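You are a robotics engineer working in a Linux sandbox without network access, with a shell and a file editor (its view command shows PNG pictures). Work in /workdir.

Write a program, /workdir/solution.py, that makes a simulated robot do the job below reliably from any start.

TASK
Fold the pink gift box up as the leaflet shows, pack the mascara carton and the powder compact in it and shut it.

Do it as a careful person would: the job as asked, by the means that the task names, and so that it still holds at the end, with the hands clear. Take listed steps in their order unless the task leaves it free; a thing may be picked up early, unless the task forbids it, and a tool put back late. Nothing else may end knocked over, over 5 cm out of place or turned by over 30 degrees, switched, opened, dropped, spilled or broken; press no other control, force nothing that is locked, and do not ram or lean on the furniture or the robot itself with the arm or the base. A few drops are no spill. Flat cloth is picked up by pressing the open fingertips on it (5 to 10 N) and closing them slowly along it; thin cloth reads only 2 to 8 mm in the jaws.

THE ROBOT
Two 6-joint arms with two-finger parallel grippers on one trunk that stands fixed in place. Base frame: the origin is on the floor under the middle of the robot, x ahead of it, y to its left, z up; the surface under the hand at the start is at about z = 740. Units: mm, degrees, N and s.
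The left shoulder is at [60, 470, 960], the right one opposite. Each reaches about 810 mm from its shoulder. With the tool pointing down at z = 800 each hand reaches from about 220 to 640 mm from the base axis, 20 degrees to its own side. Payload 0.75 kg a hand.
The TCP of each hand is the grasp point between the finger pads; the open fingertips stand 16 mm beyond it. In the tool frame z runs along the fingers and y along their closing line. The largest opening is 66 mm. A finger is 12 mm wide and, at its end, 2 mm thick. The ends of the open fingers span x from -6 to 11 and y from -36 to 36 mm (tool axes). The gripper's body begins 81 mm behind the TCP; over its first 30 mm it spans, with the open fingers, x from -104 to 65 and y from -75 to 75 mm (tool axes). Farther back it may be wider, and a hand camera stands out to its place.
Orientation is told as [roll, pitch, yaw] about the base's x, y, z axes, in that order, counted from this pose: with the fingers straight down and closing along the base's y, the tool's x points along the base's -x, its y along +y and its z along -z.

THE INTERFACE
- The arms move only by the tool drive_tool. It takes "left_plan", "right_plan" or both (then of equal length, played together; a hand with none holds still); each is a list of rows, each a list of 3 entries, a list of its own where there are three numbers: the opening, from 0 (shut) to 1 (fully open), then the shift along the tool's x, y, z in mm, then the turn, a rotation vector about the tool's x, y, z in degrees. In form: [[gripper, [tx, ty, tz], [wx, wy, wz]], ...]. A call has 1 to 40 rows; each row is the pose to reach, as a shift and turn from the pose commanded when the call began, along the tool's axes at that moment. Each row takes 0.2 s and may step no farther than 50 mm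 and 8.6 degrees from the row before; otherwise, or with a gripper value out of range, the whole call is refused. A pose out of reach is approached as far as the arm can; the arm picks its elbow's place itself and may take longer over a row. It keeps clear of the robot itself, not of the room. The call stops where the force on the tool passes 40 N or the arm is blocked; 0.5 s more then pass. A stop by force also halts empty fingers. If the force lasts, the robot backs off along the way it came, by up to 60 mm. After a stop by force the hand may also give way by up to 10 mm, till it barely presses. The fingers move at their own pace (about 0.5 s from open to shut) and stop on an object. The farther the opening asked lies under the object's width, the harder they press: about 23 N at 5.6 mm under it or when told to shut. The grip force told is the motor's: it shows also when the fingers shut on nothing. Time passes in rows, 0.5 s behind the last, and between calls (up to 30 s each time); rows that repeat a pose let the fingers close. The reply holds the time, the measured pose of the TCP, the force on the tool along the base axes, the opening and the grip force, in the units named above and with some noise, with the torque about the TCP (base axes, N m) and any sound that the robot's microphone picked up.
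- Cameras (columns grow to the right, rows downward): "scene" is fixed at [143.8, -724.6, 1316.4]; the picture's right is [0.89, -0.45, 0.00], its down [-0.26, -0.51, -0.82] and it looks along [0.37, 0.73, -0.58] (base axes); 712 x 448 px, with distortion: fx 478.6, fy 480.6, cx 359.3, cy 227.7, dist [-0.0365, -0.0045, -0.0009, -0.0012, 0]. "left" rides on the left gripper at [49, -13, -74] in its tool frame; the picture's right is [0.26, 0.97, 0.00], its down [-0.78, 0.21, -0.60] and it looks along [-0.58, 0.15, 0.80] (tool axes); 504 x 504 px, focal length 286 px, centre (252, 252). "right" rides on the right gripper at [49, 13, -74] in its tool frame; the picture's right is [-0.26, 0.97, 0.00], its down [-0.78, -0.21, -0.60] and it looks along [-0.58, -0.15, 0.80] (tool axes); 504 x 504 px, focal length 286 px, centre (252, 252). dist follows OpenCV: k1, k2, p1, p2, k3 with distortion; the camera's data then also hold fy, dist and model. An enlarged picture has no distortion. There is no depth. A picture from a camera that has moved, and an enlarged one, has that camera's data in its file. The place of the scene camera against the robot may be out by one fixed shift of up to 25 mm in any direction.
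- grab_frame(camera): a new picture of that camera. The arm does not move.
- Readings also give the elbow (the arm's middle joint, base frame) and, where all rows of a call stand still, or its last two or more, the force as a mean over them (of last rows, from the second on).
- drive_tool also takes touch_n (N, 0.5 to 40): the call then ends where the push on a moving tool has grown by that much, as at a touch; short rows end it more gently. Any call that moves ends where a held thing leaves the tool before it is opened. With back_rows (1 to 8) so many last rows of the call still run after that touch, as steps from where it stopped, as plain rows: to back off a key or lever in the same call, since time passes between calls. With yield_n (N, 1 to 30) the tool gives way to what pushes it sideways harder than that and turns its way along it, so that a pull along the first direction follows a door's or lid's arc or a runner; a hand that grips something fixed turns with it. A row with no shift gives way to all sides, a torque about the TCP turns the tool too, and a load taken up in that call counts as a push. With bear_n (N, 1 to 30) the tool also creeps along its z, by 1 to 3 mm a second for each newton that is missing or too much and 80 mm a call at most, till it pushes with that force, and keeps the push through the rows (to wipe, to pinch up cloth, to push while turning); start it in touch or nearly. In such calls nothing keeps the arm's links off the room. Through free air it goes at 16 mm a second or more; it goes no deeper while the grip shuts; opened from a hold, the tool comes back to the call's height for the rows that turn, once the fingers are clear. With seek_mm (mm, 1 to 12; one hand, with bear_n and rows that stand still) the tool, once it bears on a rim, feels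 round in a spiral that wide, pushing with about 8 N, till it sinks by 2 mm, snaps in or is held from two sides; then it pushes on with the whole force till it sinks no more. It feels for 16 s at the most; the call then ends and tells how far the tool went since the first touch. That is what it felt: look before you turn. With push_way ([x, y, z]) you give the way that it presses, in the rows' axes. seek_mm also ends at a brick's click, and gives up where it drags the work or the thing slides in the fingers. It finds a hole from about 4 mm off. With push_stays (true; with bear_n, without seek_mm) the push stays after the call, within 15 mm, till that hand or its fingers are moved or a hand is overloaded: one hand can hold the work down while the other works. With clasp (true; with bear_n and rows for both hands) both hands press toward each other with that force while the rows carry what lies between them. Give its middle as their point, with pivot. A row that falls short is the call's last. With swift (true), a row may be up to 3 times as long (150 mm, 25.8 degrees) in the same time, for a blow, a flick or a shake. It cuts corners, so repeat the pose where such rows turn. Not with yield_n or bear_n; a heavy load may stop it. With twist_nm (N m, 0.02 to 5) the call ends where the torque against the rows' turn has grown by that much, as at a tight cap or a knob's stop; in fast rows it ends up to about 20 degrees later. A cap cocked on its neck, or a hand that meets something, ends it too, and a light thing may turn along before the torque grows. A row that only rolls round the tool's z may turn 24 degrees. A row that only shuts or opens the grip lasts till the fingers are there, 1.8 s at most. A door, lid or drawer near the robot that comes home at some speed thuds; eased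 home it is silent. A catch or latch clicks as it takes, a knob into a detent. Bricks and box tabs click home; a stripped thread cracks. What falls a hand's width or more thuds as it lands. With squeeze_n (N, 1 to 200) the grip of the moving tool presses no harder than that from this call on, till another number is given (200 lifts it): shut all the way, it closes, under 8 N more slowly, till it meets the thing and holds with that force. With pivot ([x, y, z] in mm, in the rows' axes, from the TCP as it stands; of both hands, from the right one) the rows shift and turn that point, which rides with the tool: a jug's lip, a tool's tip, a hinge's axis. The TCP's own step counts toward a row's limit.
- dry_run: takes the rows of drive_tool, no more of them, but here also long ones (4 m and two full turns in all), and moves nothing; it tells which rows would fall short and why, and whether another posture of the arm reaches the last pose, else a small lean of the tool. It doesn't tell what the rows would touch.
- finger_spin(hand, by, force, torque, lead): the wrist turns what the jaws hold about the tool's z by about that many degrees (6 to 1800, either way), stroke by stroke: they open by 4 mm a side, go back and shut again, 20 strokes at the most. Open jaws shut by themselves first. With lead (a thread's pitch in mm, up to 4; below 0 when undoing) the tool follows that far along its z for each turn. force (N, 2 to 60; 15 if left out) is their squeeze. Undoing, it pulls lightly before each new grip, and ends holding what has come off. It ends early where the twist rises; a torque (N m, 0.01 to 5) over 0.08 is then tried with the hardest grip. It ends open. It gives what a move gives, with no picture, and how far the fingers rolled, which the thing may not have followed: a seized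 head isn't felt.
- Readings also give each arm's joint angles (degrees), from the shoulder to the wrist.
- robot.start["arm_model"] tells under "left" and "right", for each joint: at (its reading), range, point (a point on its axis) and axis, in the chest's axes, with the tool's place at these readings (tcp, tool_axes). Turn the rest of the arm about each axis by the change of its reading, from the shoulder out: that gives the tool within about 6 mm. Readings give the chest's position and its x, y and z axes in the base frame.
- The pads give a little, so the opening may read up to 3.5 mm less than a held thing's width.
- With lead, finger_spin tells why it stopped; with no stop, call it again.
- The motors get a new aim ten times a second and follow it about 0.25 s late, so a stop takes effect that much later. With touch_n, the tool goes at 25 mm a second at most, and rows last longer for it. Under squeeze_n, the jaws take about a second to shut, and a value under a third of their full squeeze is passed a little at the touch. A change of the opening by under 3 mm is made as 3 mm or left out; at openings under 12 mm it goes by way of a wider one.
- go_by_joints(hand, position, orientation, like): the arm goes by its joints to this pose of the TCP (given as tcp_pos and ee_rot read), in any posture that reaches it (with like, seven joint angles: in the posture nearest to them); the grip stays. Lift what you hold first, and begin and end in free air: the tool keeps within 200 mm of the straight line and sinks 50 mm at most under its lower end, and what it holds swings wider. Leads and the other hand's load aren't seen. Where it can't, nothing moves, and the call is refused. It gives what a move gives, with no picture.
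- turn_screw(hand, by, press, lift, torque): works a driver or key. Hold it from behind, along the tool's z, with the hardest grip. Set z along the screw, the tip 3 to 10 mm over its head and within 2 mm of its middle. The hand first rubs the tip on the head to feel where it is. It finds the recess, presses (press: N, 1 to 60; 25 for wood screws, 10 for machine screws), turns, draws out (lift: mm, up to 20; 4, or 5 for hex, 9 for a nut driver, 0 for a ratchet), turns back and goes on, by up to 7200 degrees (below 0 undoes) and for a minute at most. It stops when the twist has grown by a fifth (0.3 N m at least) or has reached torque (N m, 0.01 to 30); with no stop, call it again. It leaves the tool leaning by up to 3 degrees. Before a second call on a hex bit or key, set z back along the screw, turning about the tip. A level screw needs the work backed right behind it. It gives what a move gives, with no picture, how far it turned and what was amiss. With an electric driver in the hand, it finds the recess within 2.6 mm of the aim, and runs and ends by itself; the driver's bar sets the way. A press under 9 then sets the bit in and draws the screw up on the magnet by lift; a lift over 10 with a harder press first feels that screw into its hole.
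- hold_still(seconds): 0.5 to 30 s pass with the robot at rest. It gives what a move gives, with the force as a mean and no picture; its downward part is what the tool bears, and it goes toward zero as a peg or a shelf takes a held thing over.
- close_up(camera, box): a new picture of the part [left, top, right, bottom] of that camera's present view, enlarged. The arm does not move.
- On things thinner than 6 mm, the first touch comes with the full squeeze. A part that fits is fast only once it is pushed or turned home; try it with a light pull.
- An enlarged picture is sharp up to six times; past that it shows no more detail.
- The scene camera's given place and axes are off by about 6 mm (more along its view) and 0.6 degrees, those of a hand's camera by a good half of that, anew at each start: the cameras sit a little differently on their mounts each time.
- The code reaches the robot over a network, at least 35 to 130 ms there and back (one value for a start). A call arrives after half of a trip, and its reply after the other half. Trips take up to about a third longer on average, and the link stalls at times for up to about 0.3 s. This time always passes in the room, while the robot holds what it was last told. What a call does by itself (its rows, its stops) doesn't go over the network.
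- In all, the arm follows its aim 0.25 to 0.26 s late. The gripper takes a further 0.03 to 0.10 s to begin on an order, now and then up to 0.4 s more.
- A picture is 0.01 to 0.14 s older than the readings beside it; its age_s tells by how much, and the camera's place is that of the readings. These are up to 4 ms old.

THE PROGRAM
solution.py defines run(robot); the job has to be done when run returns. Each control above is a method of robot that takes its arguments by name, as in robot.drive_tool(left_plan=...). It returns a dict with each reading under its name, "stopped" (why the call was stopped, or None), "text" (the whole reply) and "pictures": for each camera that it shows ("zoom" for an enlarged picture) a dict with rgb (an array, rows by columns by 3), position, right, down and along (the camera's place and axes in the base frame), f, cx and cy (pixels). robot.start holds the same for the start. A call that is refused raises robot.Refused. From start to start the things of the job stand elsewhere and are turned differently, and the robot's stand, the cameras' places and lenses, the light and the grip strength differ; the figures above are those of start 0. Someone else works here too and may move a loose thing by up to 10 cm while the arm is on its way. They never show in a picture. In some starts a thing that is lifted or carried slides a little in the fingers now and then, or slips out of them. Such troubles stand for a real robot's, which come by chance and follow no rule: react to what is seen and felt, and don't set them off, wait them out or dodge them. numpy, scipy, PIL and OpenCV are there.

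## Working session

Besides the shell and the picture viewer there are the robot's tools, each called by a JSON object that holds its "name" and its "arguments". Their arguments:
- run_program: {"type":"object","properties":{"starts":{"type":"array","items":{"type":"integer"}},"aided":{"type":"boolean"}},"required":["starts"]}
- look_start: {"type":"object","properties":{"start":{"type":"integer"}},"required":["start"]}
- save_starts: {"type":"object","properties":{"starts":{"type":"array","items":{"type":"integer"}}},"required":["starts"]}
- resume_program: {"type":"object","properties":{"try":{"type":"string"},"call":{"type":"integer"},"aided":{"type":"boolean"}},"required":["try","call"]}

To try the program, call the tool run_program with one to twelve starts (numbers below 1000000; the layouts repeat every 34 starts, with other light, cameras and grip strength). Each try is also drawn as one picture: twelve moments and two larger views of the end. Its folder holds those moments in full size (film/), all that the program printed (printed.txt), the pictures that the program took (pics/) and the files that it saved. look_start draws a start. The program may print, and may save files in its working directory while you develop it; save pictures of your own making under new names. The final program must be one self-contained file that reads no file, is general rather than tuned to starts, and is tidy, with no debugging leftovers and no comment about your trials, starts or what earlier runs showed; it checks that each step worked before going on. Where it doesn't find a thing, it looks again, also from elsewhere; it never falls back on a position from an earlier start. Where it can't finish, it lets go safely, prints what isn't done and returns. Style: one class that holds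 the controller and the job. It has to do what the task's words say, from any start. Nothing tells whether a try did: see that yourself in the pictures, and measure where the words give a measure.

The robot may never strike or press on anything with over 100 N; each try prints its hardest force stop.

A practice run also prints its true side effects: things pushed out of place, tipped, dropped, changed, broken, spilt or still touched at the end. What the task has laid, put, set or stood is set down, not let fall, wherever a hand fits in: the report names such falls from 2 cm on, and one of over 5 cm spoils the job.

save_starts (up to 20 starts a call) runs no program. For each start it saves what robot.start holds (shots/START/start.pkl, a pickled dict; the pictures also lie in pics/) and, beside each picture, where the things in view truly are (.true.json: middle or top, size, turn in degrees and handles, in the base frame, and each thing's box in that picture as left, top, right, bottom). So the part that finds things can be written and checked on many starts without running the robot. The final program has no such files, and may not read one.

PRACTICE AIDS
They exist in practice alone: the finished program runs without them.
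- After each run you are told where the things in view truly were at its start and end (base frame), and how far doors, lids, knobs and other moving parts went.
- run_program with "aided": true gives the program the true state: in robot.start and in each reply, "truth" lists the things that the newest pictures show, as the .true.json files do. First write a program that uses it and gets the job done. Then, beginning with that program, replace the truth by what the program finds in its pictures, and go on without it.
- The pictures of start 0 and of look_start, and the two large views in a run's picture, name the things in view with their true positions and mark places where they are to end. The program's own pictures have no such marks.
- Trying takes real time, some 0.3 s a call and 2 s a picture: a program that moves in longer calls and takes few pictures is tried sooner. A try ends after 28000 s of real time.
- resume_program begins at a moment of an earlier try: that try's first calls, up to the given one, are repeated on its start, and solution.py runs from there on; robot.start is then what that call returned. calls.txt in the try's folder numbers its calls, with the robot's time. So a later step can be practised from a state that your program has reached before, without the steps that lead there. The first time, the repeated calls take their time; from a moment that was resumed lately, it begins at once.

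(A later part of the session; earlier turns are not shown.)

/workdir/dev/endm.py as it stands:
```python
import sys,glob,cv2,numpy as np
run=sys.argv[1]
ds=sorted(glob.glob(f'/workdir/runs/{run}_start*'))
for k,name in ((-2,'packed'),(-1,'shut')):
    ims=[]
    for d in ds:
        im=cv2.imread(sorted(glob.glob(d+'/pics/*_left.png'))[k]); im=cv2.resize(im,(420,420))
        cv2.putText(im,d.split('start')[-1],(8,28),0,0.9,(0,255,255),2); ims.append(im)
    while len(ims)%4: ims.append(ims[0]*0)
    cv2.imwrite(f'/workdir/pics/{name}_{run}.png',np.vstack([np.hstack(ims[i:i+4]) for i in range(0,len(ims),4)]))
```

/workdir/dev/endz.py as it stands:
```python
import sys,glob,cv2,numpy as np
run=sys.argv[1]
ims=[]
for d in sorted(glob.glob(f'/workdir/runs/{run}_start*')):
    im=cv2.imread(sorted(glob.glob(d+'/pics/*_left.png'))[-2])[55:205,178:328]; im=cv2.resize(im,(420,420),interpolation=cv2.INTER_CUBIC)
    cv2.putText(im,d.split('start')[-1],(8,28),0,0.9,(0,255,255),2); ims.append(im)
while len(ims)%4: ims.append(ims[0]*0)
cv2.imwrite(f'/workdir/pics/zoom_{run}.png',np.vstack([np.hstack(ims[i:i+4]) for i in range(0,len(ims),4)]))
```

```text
truly, parts that move: pink gift box right back ear turns from 90 (shut) to 0 (open) degrees: 0 at the start, -71.5 to 150.5 on the way, 89.5 at the end; pink gift box right side turns from 90 (shut) to 0 (open) degrees: -0 at the start, -0 to 158.9 on the way, 91.1 at the end; pink gift box right front ear turns from 90 (shut) to 0 (open) degrees: -0 at the start, -71.5 to 149.9 on the way, 89.6 at the end; pink gift box right lid wing turns from 90 (shut) to 0 (open) degrees: 0 at the start, 0 to 164.1 on the way, 96.5 at the end; pink gift box back wall turns from 90 (shut) to 0 (open) degrees: -0 at the start, -1 to 90.5 on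 the way, 87.8 at the end; pink gift box lid turns from 90 (shut) to 0 (open) degrees: -0 at the start, -0.1 to 93.9 on the way, 93.9 at the end; pink gift box front wall turns from 90 (shut) to 0 (open) degrees: -0 at the start, -0 to 90.4 on the way, 89.5 at the end; pink gift box inner wall turns from 90 (shut) to 0 (open) degrees: -0 at the start, -1.3 to 110 on the way, 93.1 at the end
The box is folded, packed and shut.

start 203: the program ran to its end; ended at 1118 s after 519 calls; force stops 0; side effects: none; picture: runs/075_start203/film.png
truly, at the start (base frame, mm): pink gift box middle [352.0, -84.0, 741.0], turned 152.0 degrees; mascara carton middle [374.0, 196.0, 749.0], turned -12.0 degrees; pink gift box inside top [351.0, -86.0, 743.0], turned 152.0 degrees; powder compact middle [284.0, 206.0, 749.0], turned 156.0 degrees; pink gift box left back ear middle [405.0, -217.0, 741.0], turned to 0.0 degrees (shut 90.0, open 0.0); pink gift box left side middle [448.0, -135.0, 741.0], turned to -0.0 degrees (shut 90.0, open 0.0); pink gift box back wall middle [308.0, -167.0, 741.0], turned to -0.0 degrees (shut 90.0, open 0.0); pink gift box left lid wing middle [351.0, -294.0, 741.0], turned to 0.0 degrees (shut 90.0, open 0.0); pink gift box lid middle [266.0, -246.0, 741.0], turned to -0.0 degrees (shut 90.0, open 0.0); pink gift box left front ear middle [492.0, -54.0, 741.0], turned to -0.0 degrees (shut 90.0, open 0.0); pink gift box front wall middle [396.0, -1.0, 741.0], turned to -0.0 degrees (shut 90.0, open 0.0); pink gift box right front ear middle [299.0, 49.0, 741.0], turned to -0.0 degrees (shut 90.0, open 0.0); pink gift box right back ear middle [212.0, -115.0, 741.0], turned to 0.0 degrees (shut 90.0, open 0.0);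 pink gift box right side middle [256.0, -33.0, 741.0], turned to -0.0 degrees (shut 90.0, open 0.0); pink gift box inner wall middle [425.0, 53.0, 741.0], turned to -0.0 degrees (shut 90.0, open 0.0); pink gift box wall top middle [411.0, 26.0, 741.0], turned to -0.0 degrees (shut 90.0, open 0.0)
truly, at the end (base frame, mm): pink gift box middle [389.0, 5.0, 741.0], turned -180.0 degrees; pink gift box inside top [389.0, 3.0, 743.0], turned -180.0 degrees; gold flat bead middle [356.0, 360.0, 750.0], turned -90.0 degrees; yellow square bead middle [406.0, 360.0, 752.0], turned -90.0 degrees; teal round bead middle [356.0, 410.0, 753.0], turned -90.0 degrees; white round bead middle [406.0, 410.0, 753.0], turned -90.0 degrees; pink square bead middle [456.0, 360.0, 752.0], turned -90.0 degrees; pink gift box wall top middle [389.0, 68.0, 796.0], turned to 91.8 degrees (shut 90.0, open 0.0); charm ring middle [456.0, 410.0, 762.0], turned -90.0 degrees; pink gift box front wall middle [389.0, 72.0, 769.0], turned to 89.5 degrees (shut 90.0, open 0.0); pink gift box back wall middle [389.0, -63.0, 769.0], turned to 87.8 degrees (shut 90.0, open 0.0); pink gift box inner wall middle [389.0, 65.0, 769.0], turned to 87.5 degrees (shut 90.0, open 0.0); pink gift box lid flap middle [389.0, 60.0, 771.0], turned to 86.3 degrees (shut 90.0, open 0.0); teal bottle cap middle [331.0, -515.0, 758.0], turned -90.0 degrees; charm pin middle [426.0, 510.0, 813.0], turned -90.0 degrees; purple bottle cap middle [396.0, -515.0, 758.0], turned -90.0 degrees
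truly, parts that move: pink gift box left back ear turns from 90 (shut) to 0 (open) degrees: 0 at the start, -74.1 to 151.9 on the way, 89.5 at the end; pink gift box left side turns from 90 (shut) to 0 (open) degrees: -0 at the start, -0 to 159.7 on the way, 91.1 at the end; pink gift box back wall turns from 90 (shut) to 0 (open) degrees: -0 at the start, -0.6 to 90.5 on the way, 87.8 at the end; pink gift box left lid wing turns from 90 (shut) to 0 (open) degrees: 0 at the start, 0 to 169.4 on the way, 99.4 at the end; pink gift box lid turns from 90 (shut) to 0 (open) degrees: -0 at the start, -0.2 to 93.5 on the way, 93.5 at the end; pink gift box left front ear turns from 90 (shut) to 0 (open) degrees: -0 at the start, -74.1 to 154.1 on the way, 89.6 at the end; pink gift box front wall turns from 90 (shut) to 0 (open) degrees: -0 at the start, -0 to 90.4 on the way, 89.5 at the end; pink gift box right front ear turns from 90 (shut) to 0 (open) degrees: -0 at the start, -68.7 to 148.1 on the way, 89.6 at the end
The box is folded, packed and shut.
```

```bash
cd /workdir && python3 dev/endm.py 075 && python3 dev/endz.py 075; grep -n "def confirm" -A22 src/*.py; grep -n "def search_box" -B2 -A28 src/*.py; grep -n -i "left the tool\|stopped" runs/075_start191/calls.txt | head; tail -5 runs/075_start191/calls.txt
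```

```text
src/35_survey.py:165:    def confirm(self, hand):
src/35_survey.py-166-        """Makes sure, from close above, that the box is still where it was seen."""
src/35_survey.py-167-        box = self.box
src/35_survey.py-168-        unexplained, change = self.see([self.shoot(hand)]), inverse(box) @ self.box
src/35_survey.py-169-        self.box = box
src/35_survey.py-170-        if unexplained > 0.15 or np.linalg.norm(change[:2, 3]) > 14 or abs(heading(change)) > 6:
src/35_survey.py-171-            raise self.Halted("the box isn't where it was")
src/35_survey.py-172-
src/35_survey.py-173-    def spot_thing(self, name, picture, overhang=-2):
src/35_survey.py-174-        """The thing's frame as one picture shows it, and how well it matches.
src/35_survey.py-175-
src/35_survey.py-176-        It doesn't match at all if it overhangs the picture's border by more than so many pixels."""
src/35_survey.py-177-        thing, evidence = THINGS[name], self.thing_against_ground(picture, name)
src/35_survey.py-178-        tinted = np.maximum(evidence, 0)
src/35_survey.py-179-        region = distance_to(self.table & (MAP[..., 1] > -150)) < np.where(MAP[..., 0] < 540, 110, 25)
src/35_survey.py-180-        frame, _ = best_match(from_above(picture, tinted, THING_HEIGHT) * region,
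src/35_survey.py-181-                              lambda points: inside(thing.outline, points) - 2.0 * thing.round * inside(CORE, points),
src/35_survey.py-182-                              [0] if thing.round else range(0, 180, 10))
src/35_survey.py-183-        floor = pose(BOARD * Z * self.in_box(frame))
src/35_survey.py-184-        solid = carry(floor, prism(thing.outline, THING_HEIGHT)[thing.round * len(thing.outline):])
src/35_survey.py-185-        core = carry(floor, prism(CORE, THING_HEIGHT)[len(CORE):])
src/35_survey.py-186-
src/35_survey.py-187-        def match(place, image, against=2):
src/35_survey.py-150-        raise self.Stuck("the box can't be made out")
src/35_survey.py-151-
src/35_survey.py:152:    def search_box(self):
src/35_survey.py-153-        """Finds the box roughly, after it has been moved."""
src/35_survey.py-154-        for hand in HANDS:
src/35_survey.py-155-            self.withdraw(hand)
src/35_survey.py-156-        middle = np.clip(carry(self.box, MIDDLE), (350, -250, TABLE), (480, 100, TABLE))
src/35_survey.py-157-        pictures = [self.shoot("scene")] + [self.watch(hand, middle, 0, (15, 0), 400) for hand in HANDS]
src/35_survey.py-158-        evidence = sum(from_above(picture, self.card_against_table(picture)) for picture in pictures)
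src/35_survey.py-159-        hulls = [cv2.convexHull(solid[:, :2].astype(np.float32))[:, 0] for solid in box_solids(np.eye(4), self.angles)]
src/35_survey.py-160-        self.box, _ = best_match(np.clip(evidence, -1, 1),
src/35_survey.py-161-                                 lambda points: np.any([inside(hull, points) for hull in hulls], axis=0),
src/35_survey.py-162-                                 heading(self.box) + np.arange(-60, 61, 5))
src/35_survey.py-163-        self.see(pictures[1:])
src/35_survey.py-164-
src/35_survey.py-165-    def confirm(self, hand):
src/35_survey.py-166-        """Makes sure, from close above, that the box is still where it was seen."""
src/35_survey.py-167-        box = self.box
src/35_survey.py-168-        unexplained, change = self.see([self.shoot(hand)]), inverse(box) @ self.box
src/35_survey.py-169-        self.box = box
src/35_survey.py-170-        if unexplained > 0.15 or np.linalg.norm(change[:2, 3]) > 14 or abs(heading(change)) > 6:
src/35_survey.py-171-            raise self.Halted("the box isn't where it was")
src/35_survey.py-172-
src/35_survey.py-173-    def spot_thing(self, name, picture, overhang=-2):
src/35_survey.py-174-        """The thing's frame as one picture shows it, and how well it matches.
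src/35_survey.py-175-
src/35_survey.py-176-        It doesn't match at all if it overhangs the picture's border by more than so many pixels."""
src/35_survey.py-177-        thing, evidence = THINGS[name], self.thing_against_ground(picture, name)
src/35_survey.py-178-        tinted = np.maximum(evidence, 0)
src/35_survey.py-179-        region = distance_to(self.table & (MAP[..., 1] > -150)) < np.where(MAP[..., 0] < 540, 110, 25)
src/35_survey.py-180-        frame, _ = best_match(from_above(picture, tinted, THING_HEIGHT) * region,
559 1176.8 s drive_tool
560 1182.3 s hold_still
561 1184.4 s drive_tool
562 1184.5 s grab_frame
563 1188.8 s drive_tool
```

View /workdir/pics/zoom_075.png

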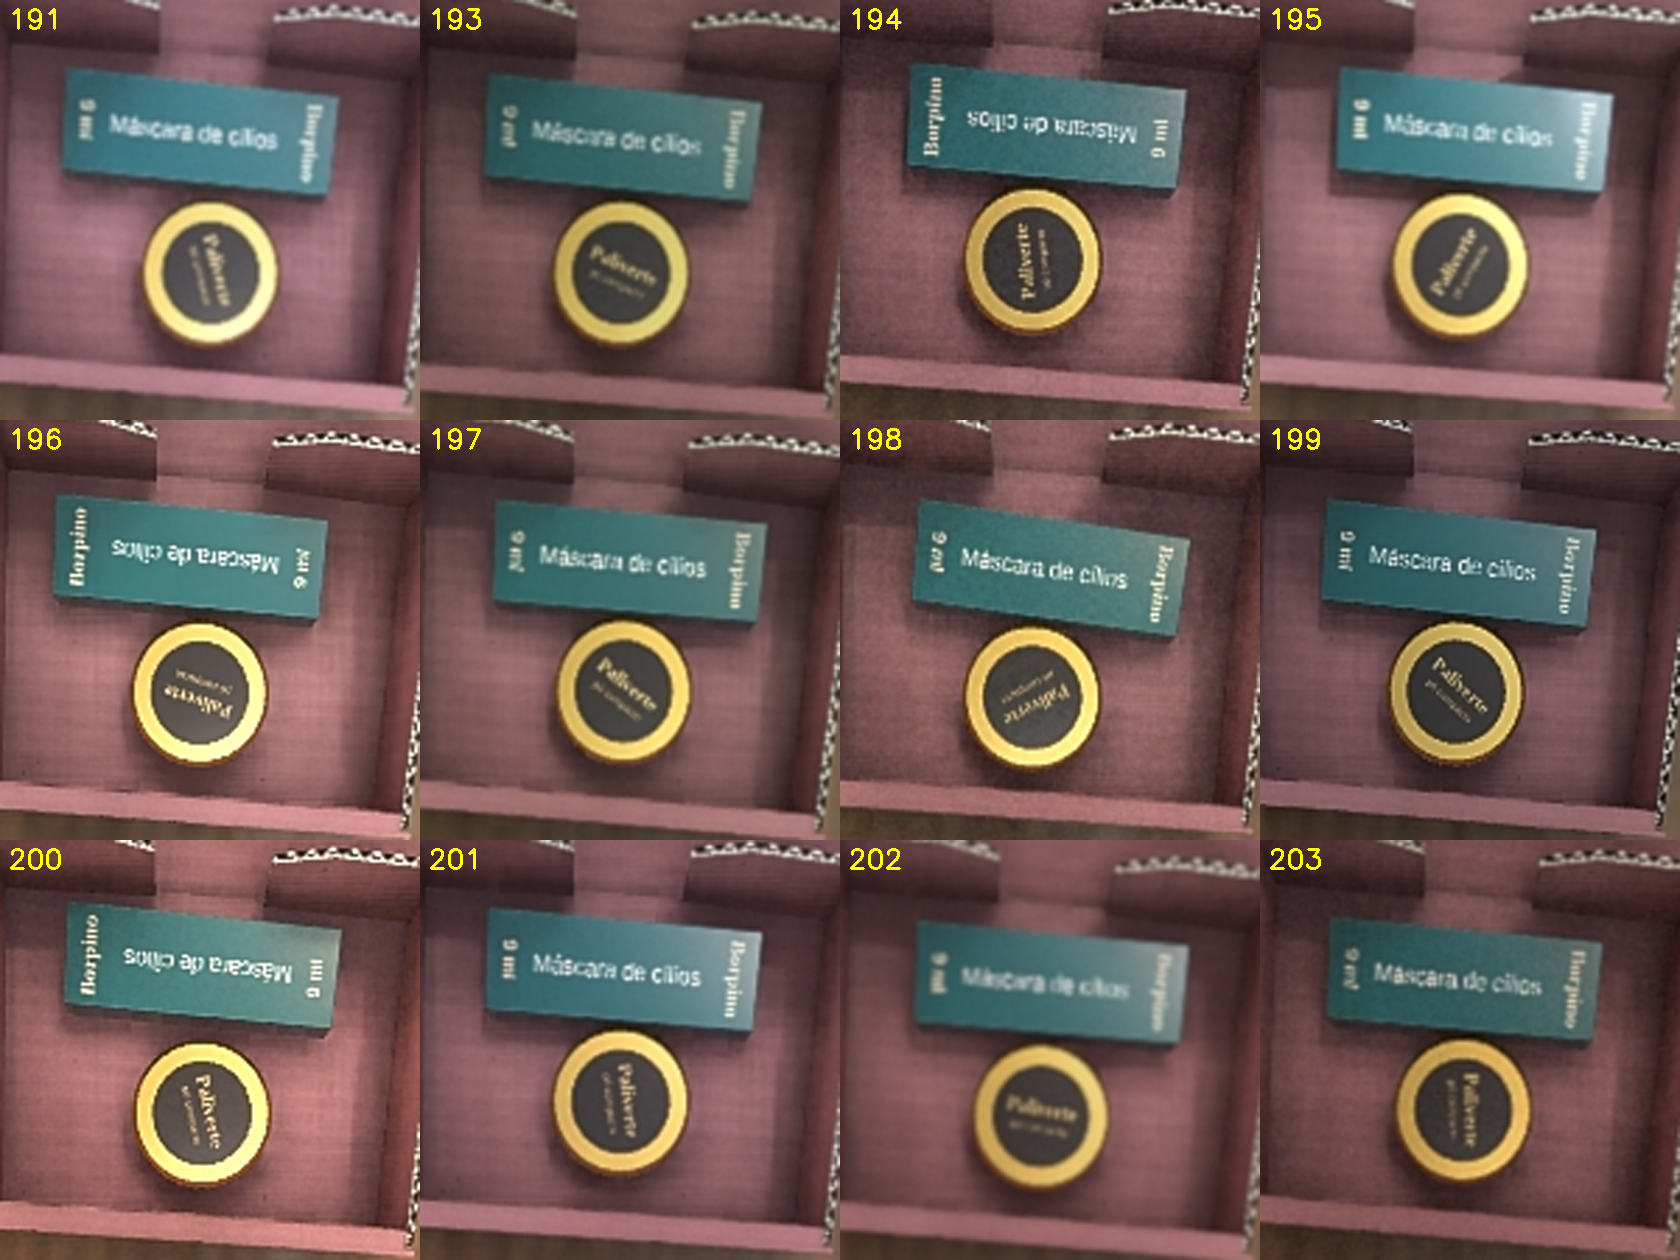

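View /workdir/pics/shut_075.png

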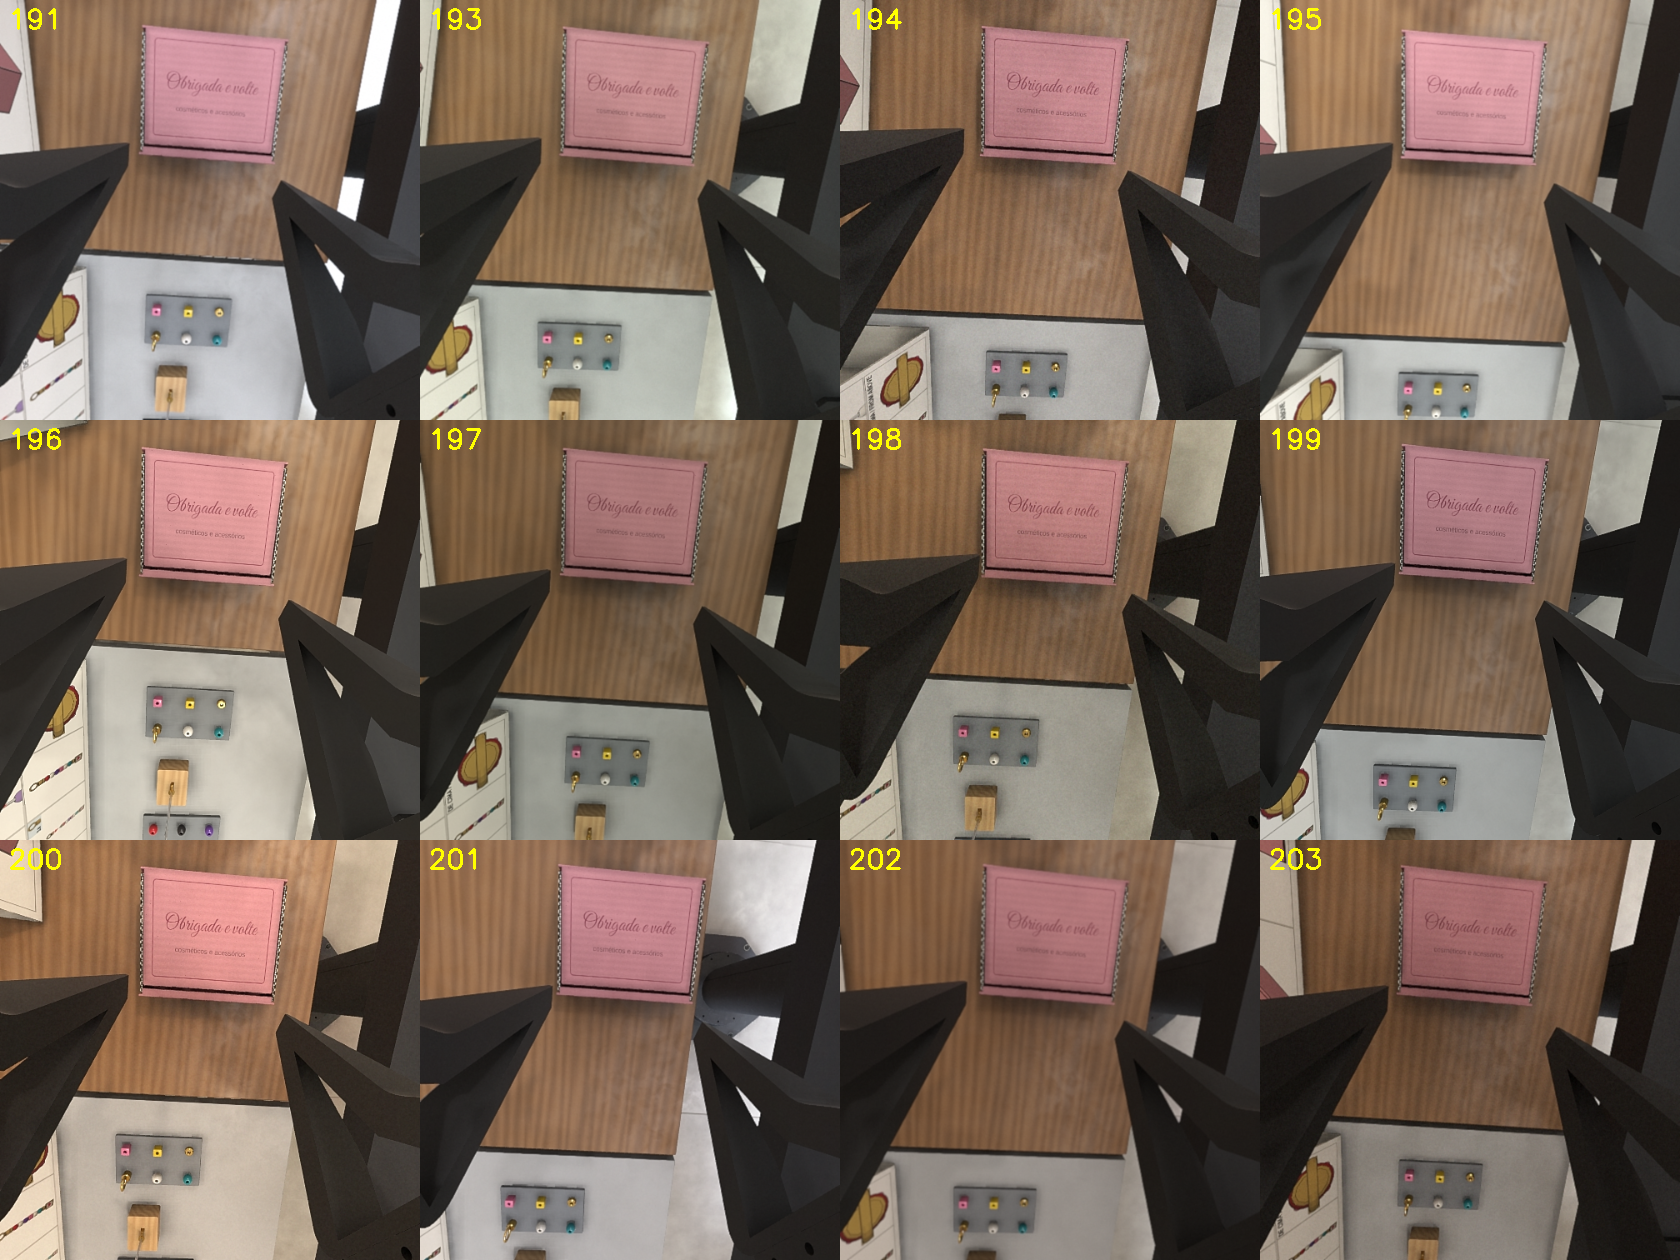

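```bash
cd /workdir && python3 - <<'E'
import glob,cv2,numpy as np
fs=sorted(glob.glob('runs/075_start191/pics/*_left.png'))[-23:-3]
ims=[]
for f in fs:
    im=cv2.resize(cv2.imread(f),(336,336)); cv2.putText(im,f.split('/')[-1][:3],(8,28),0,0.9,(0,255,255),2); ims.append(im)
cv2.imwrite('pics/m191.png',np.vstack([np.hstack(ims[i:i+5]) for i in range(0,20,5)]))
E
cmp solution.py good_074.py && echo same; grep -n "print(\|open(\|imwrite\|truth\|self\.mark\|self\.note\|self\.report\|^class \|^def run\|^import\|^from" solution.py; grep -n "#" solution.py | head -40; python3 -m pyflakes solution.py 2>&1 | head -5
```

```text
same
6:import re
7:from collections import namedtuple
8:from contextlib import suppress
9:from copy import copy
10:from functools import lru_cache
11:from types import SimpleNamespace
13:import cv2
14:import numpy as np
15:from scipy.optimize import least_squares
16:from scipy.spatial.transform import Rotation
382:class GiftBoxJob:
1017:                print(f"{what}: {reason}")
1257:            print(f"the {name} wasn't set down: {reason}")
1673:                print(f"{self.STEPS[step]}: {reason}")
1685:                print(f"Stopped because {reason}. Not done: {'; '.join(self.STEPS[left] for left in steps[done:])}.")
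1687:        print("The box is folded, packed and shut.")
1690:def run(robot):
28:# The arm: its six driven joints among the seven that are read, and its gripper.
37:STIFFNESS = np.array([3.0, 4.2, 4.6, 1.2, 3.0, 0.3])  # N m per degree
39:# The blank, lying flat: the right half of its outline, and the slot in that half of the floor.
52:# Its panels: the panel each hangs on, a point on the crease, the way from there to the free edge, the outline, the
53:# corners along the cut edge that shows when it stands, and the angles that it can rest at.
84:# The two things to pack: their outlines, their widths in the grip, and their places in the box.
87:CORE = 19 * CIRCLE  # the dark middle within the compact's gold rim
97:# A crease keeps this share of the angle that it was held at. A finger gets under a panel from the angle AJAR on.
99:# Bending a side wall far over leaves its ears splayed outward.
104:# How a hand holds the box's floor down from the front or from behind: the spot, the stance, the opening, the force.
108:# Where the box has to lie, with its lid to the robot's right, so that both arms reach each stage of the work.
395:        self.spans = {name: (panel.span[0], 0) for name, panel in PANELS.items()}  # the angles they may be at by now
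404:                chain=chain, mount=mount, offsets=np.zeros(6), shift=np.zeros(3),  # its model and calibration
405:                command=self.read_pose(hand), aim=self.read_pose(hand), joints=chain.at, opening=OPEN,  # last told
406:                push=np.zeros(3), strain=np.zeros(6), sliding=np.zeros(6),  # what the command is ahead of the aim for
409:    # ---------------------------------------------------------------- where the hands are
432:    # ---------------------------------------------------------------- moving
565:    # ---------------------------------------------------------------- seeing
722:    # ---------------------------------------------------------------- getting to know the table
804:    # ---------------------------------------------------------------- following the box and the things
933:    # ---------------------------------------------------------------- poses at the box
1038:    # ---------------------------------------------------------------- laying the work out
1152:    # ---------------------------------------------------------------- handling the two things
1301:    # ---------------------------------------------------------------- folding single panels
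1411:    # ---------------------------------------------------------------- the front wall
1496:    # ---------------------------------------------------------------- the lid
1558:        # The tucking hand backs the front wall while the other one bends the lid till the wings are in.
1559:        # A lid that is bent already is pushed at its crease, or its wings would come down on the ears.
1575:        # It then bends the flap in, guides it behind the front wall, and presses the lid, which goes home only so.
1591:        # It lets go after the other hand.
1602:    # ---------------------------------------------------------------- the job
python3.13: No module named pyflakes
```

View /workdir/pics/m191.png

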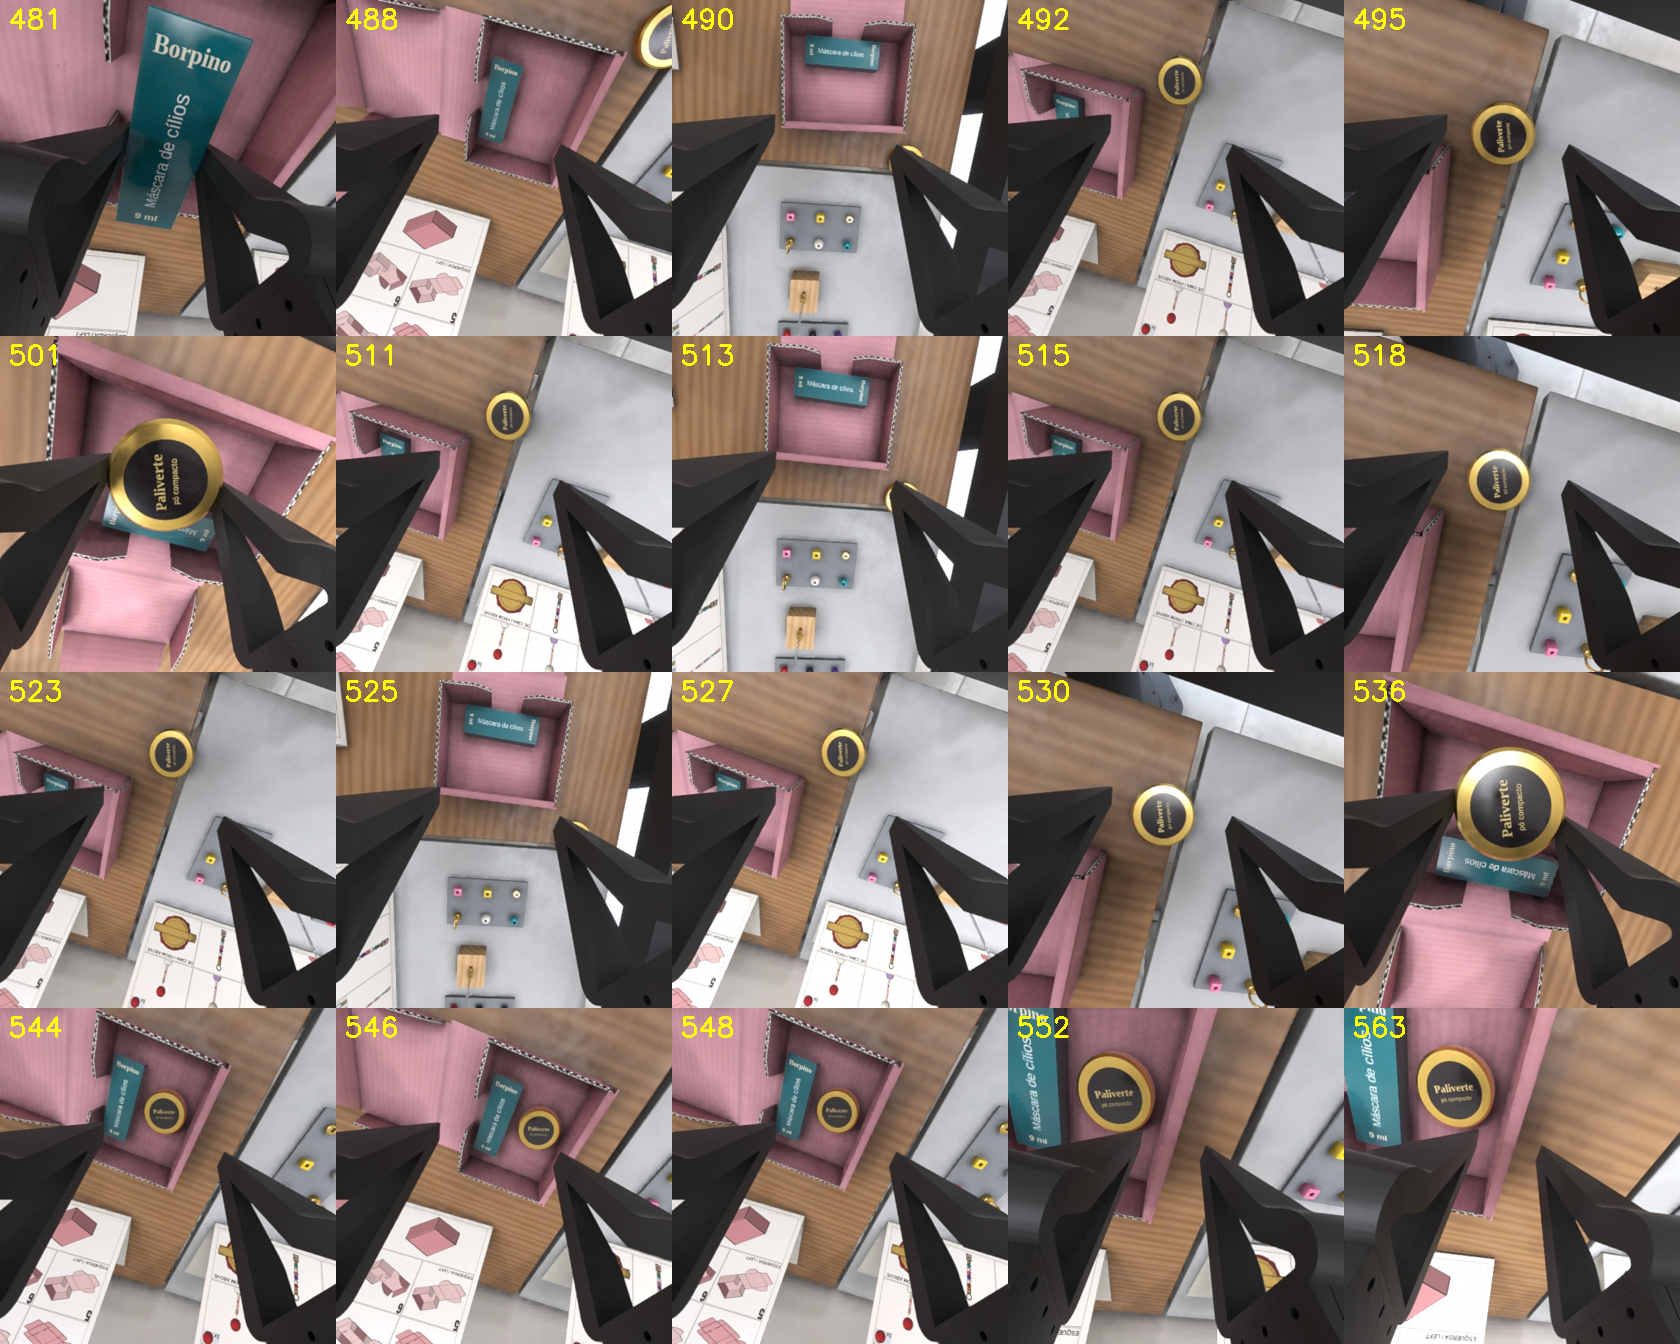

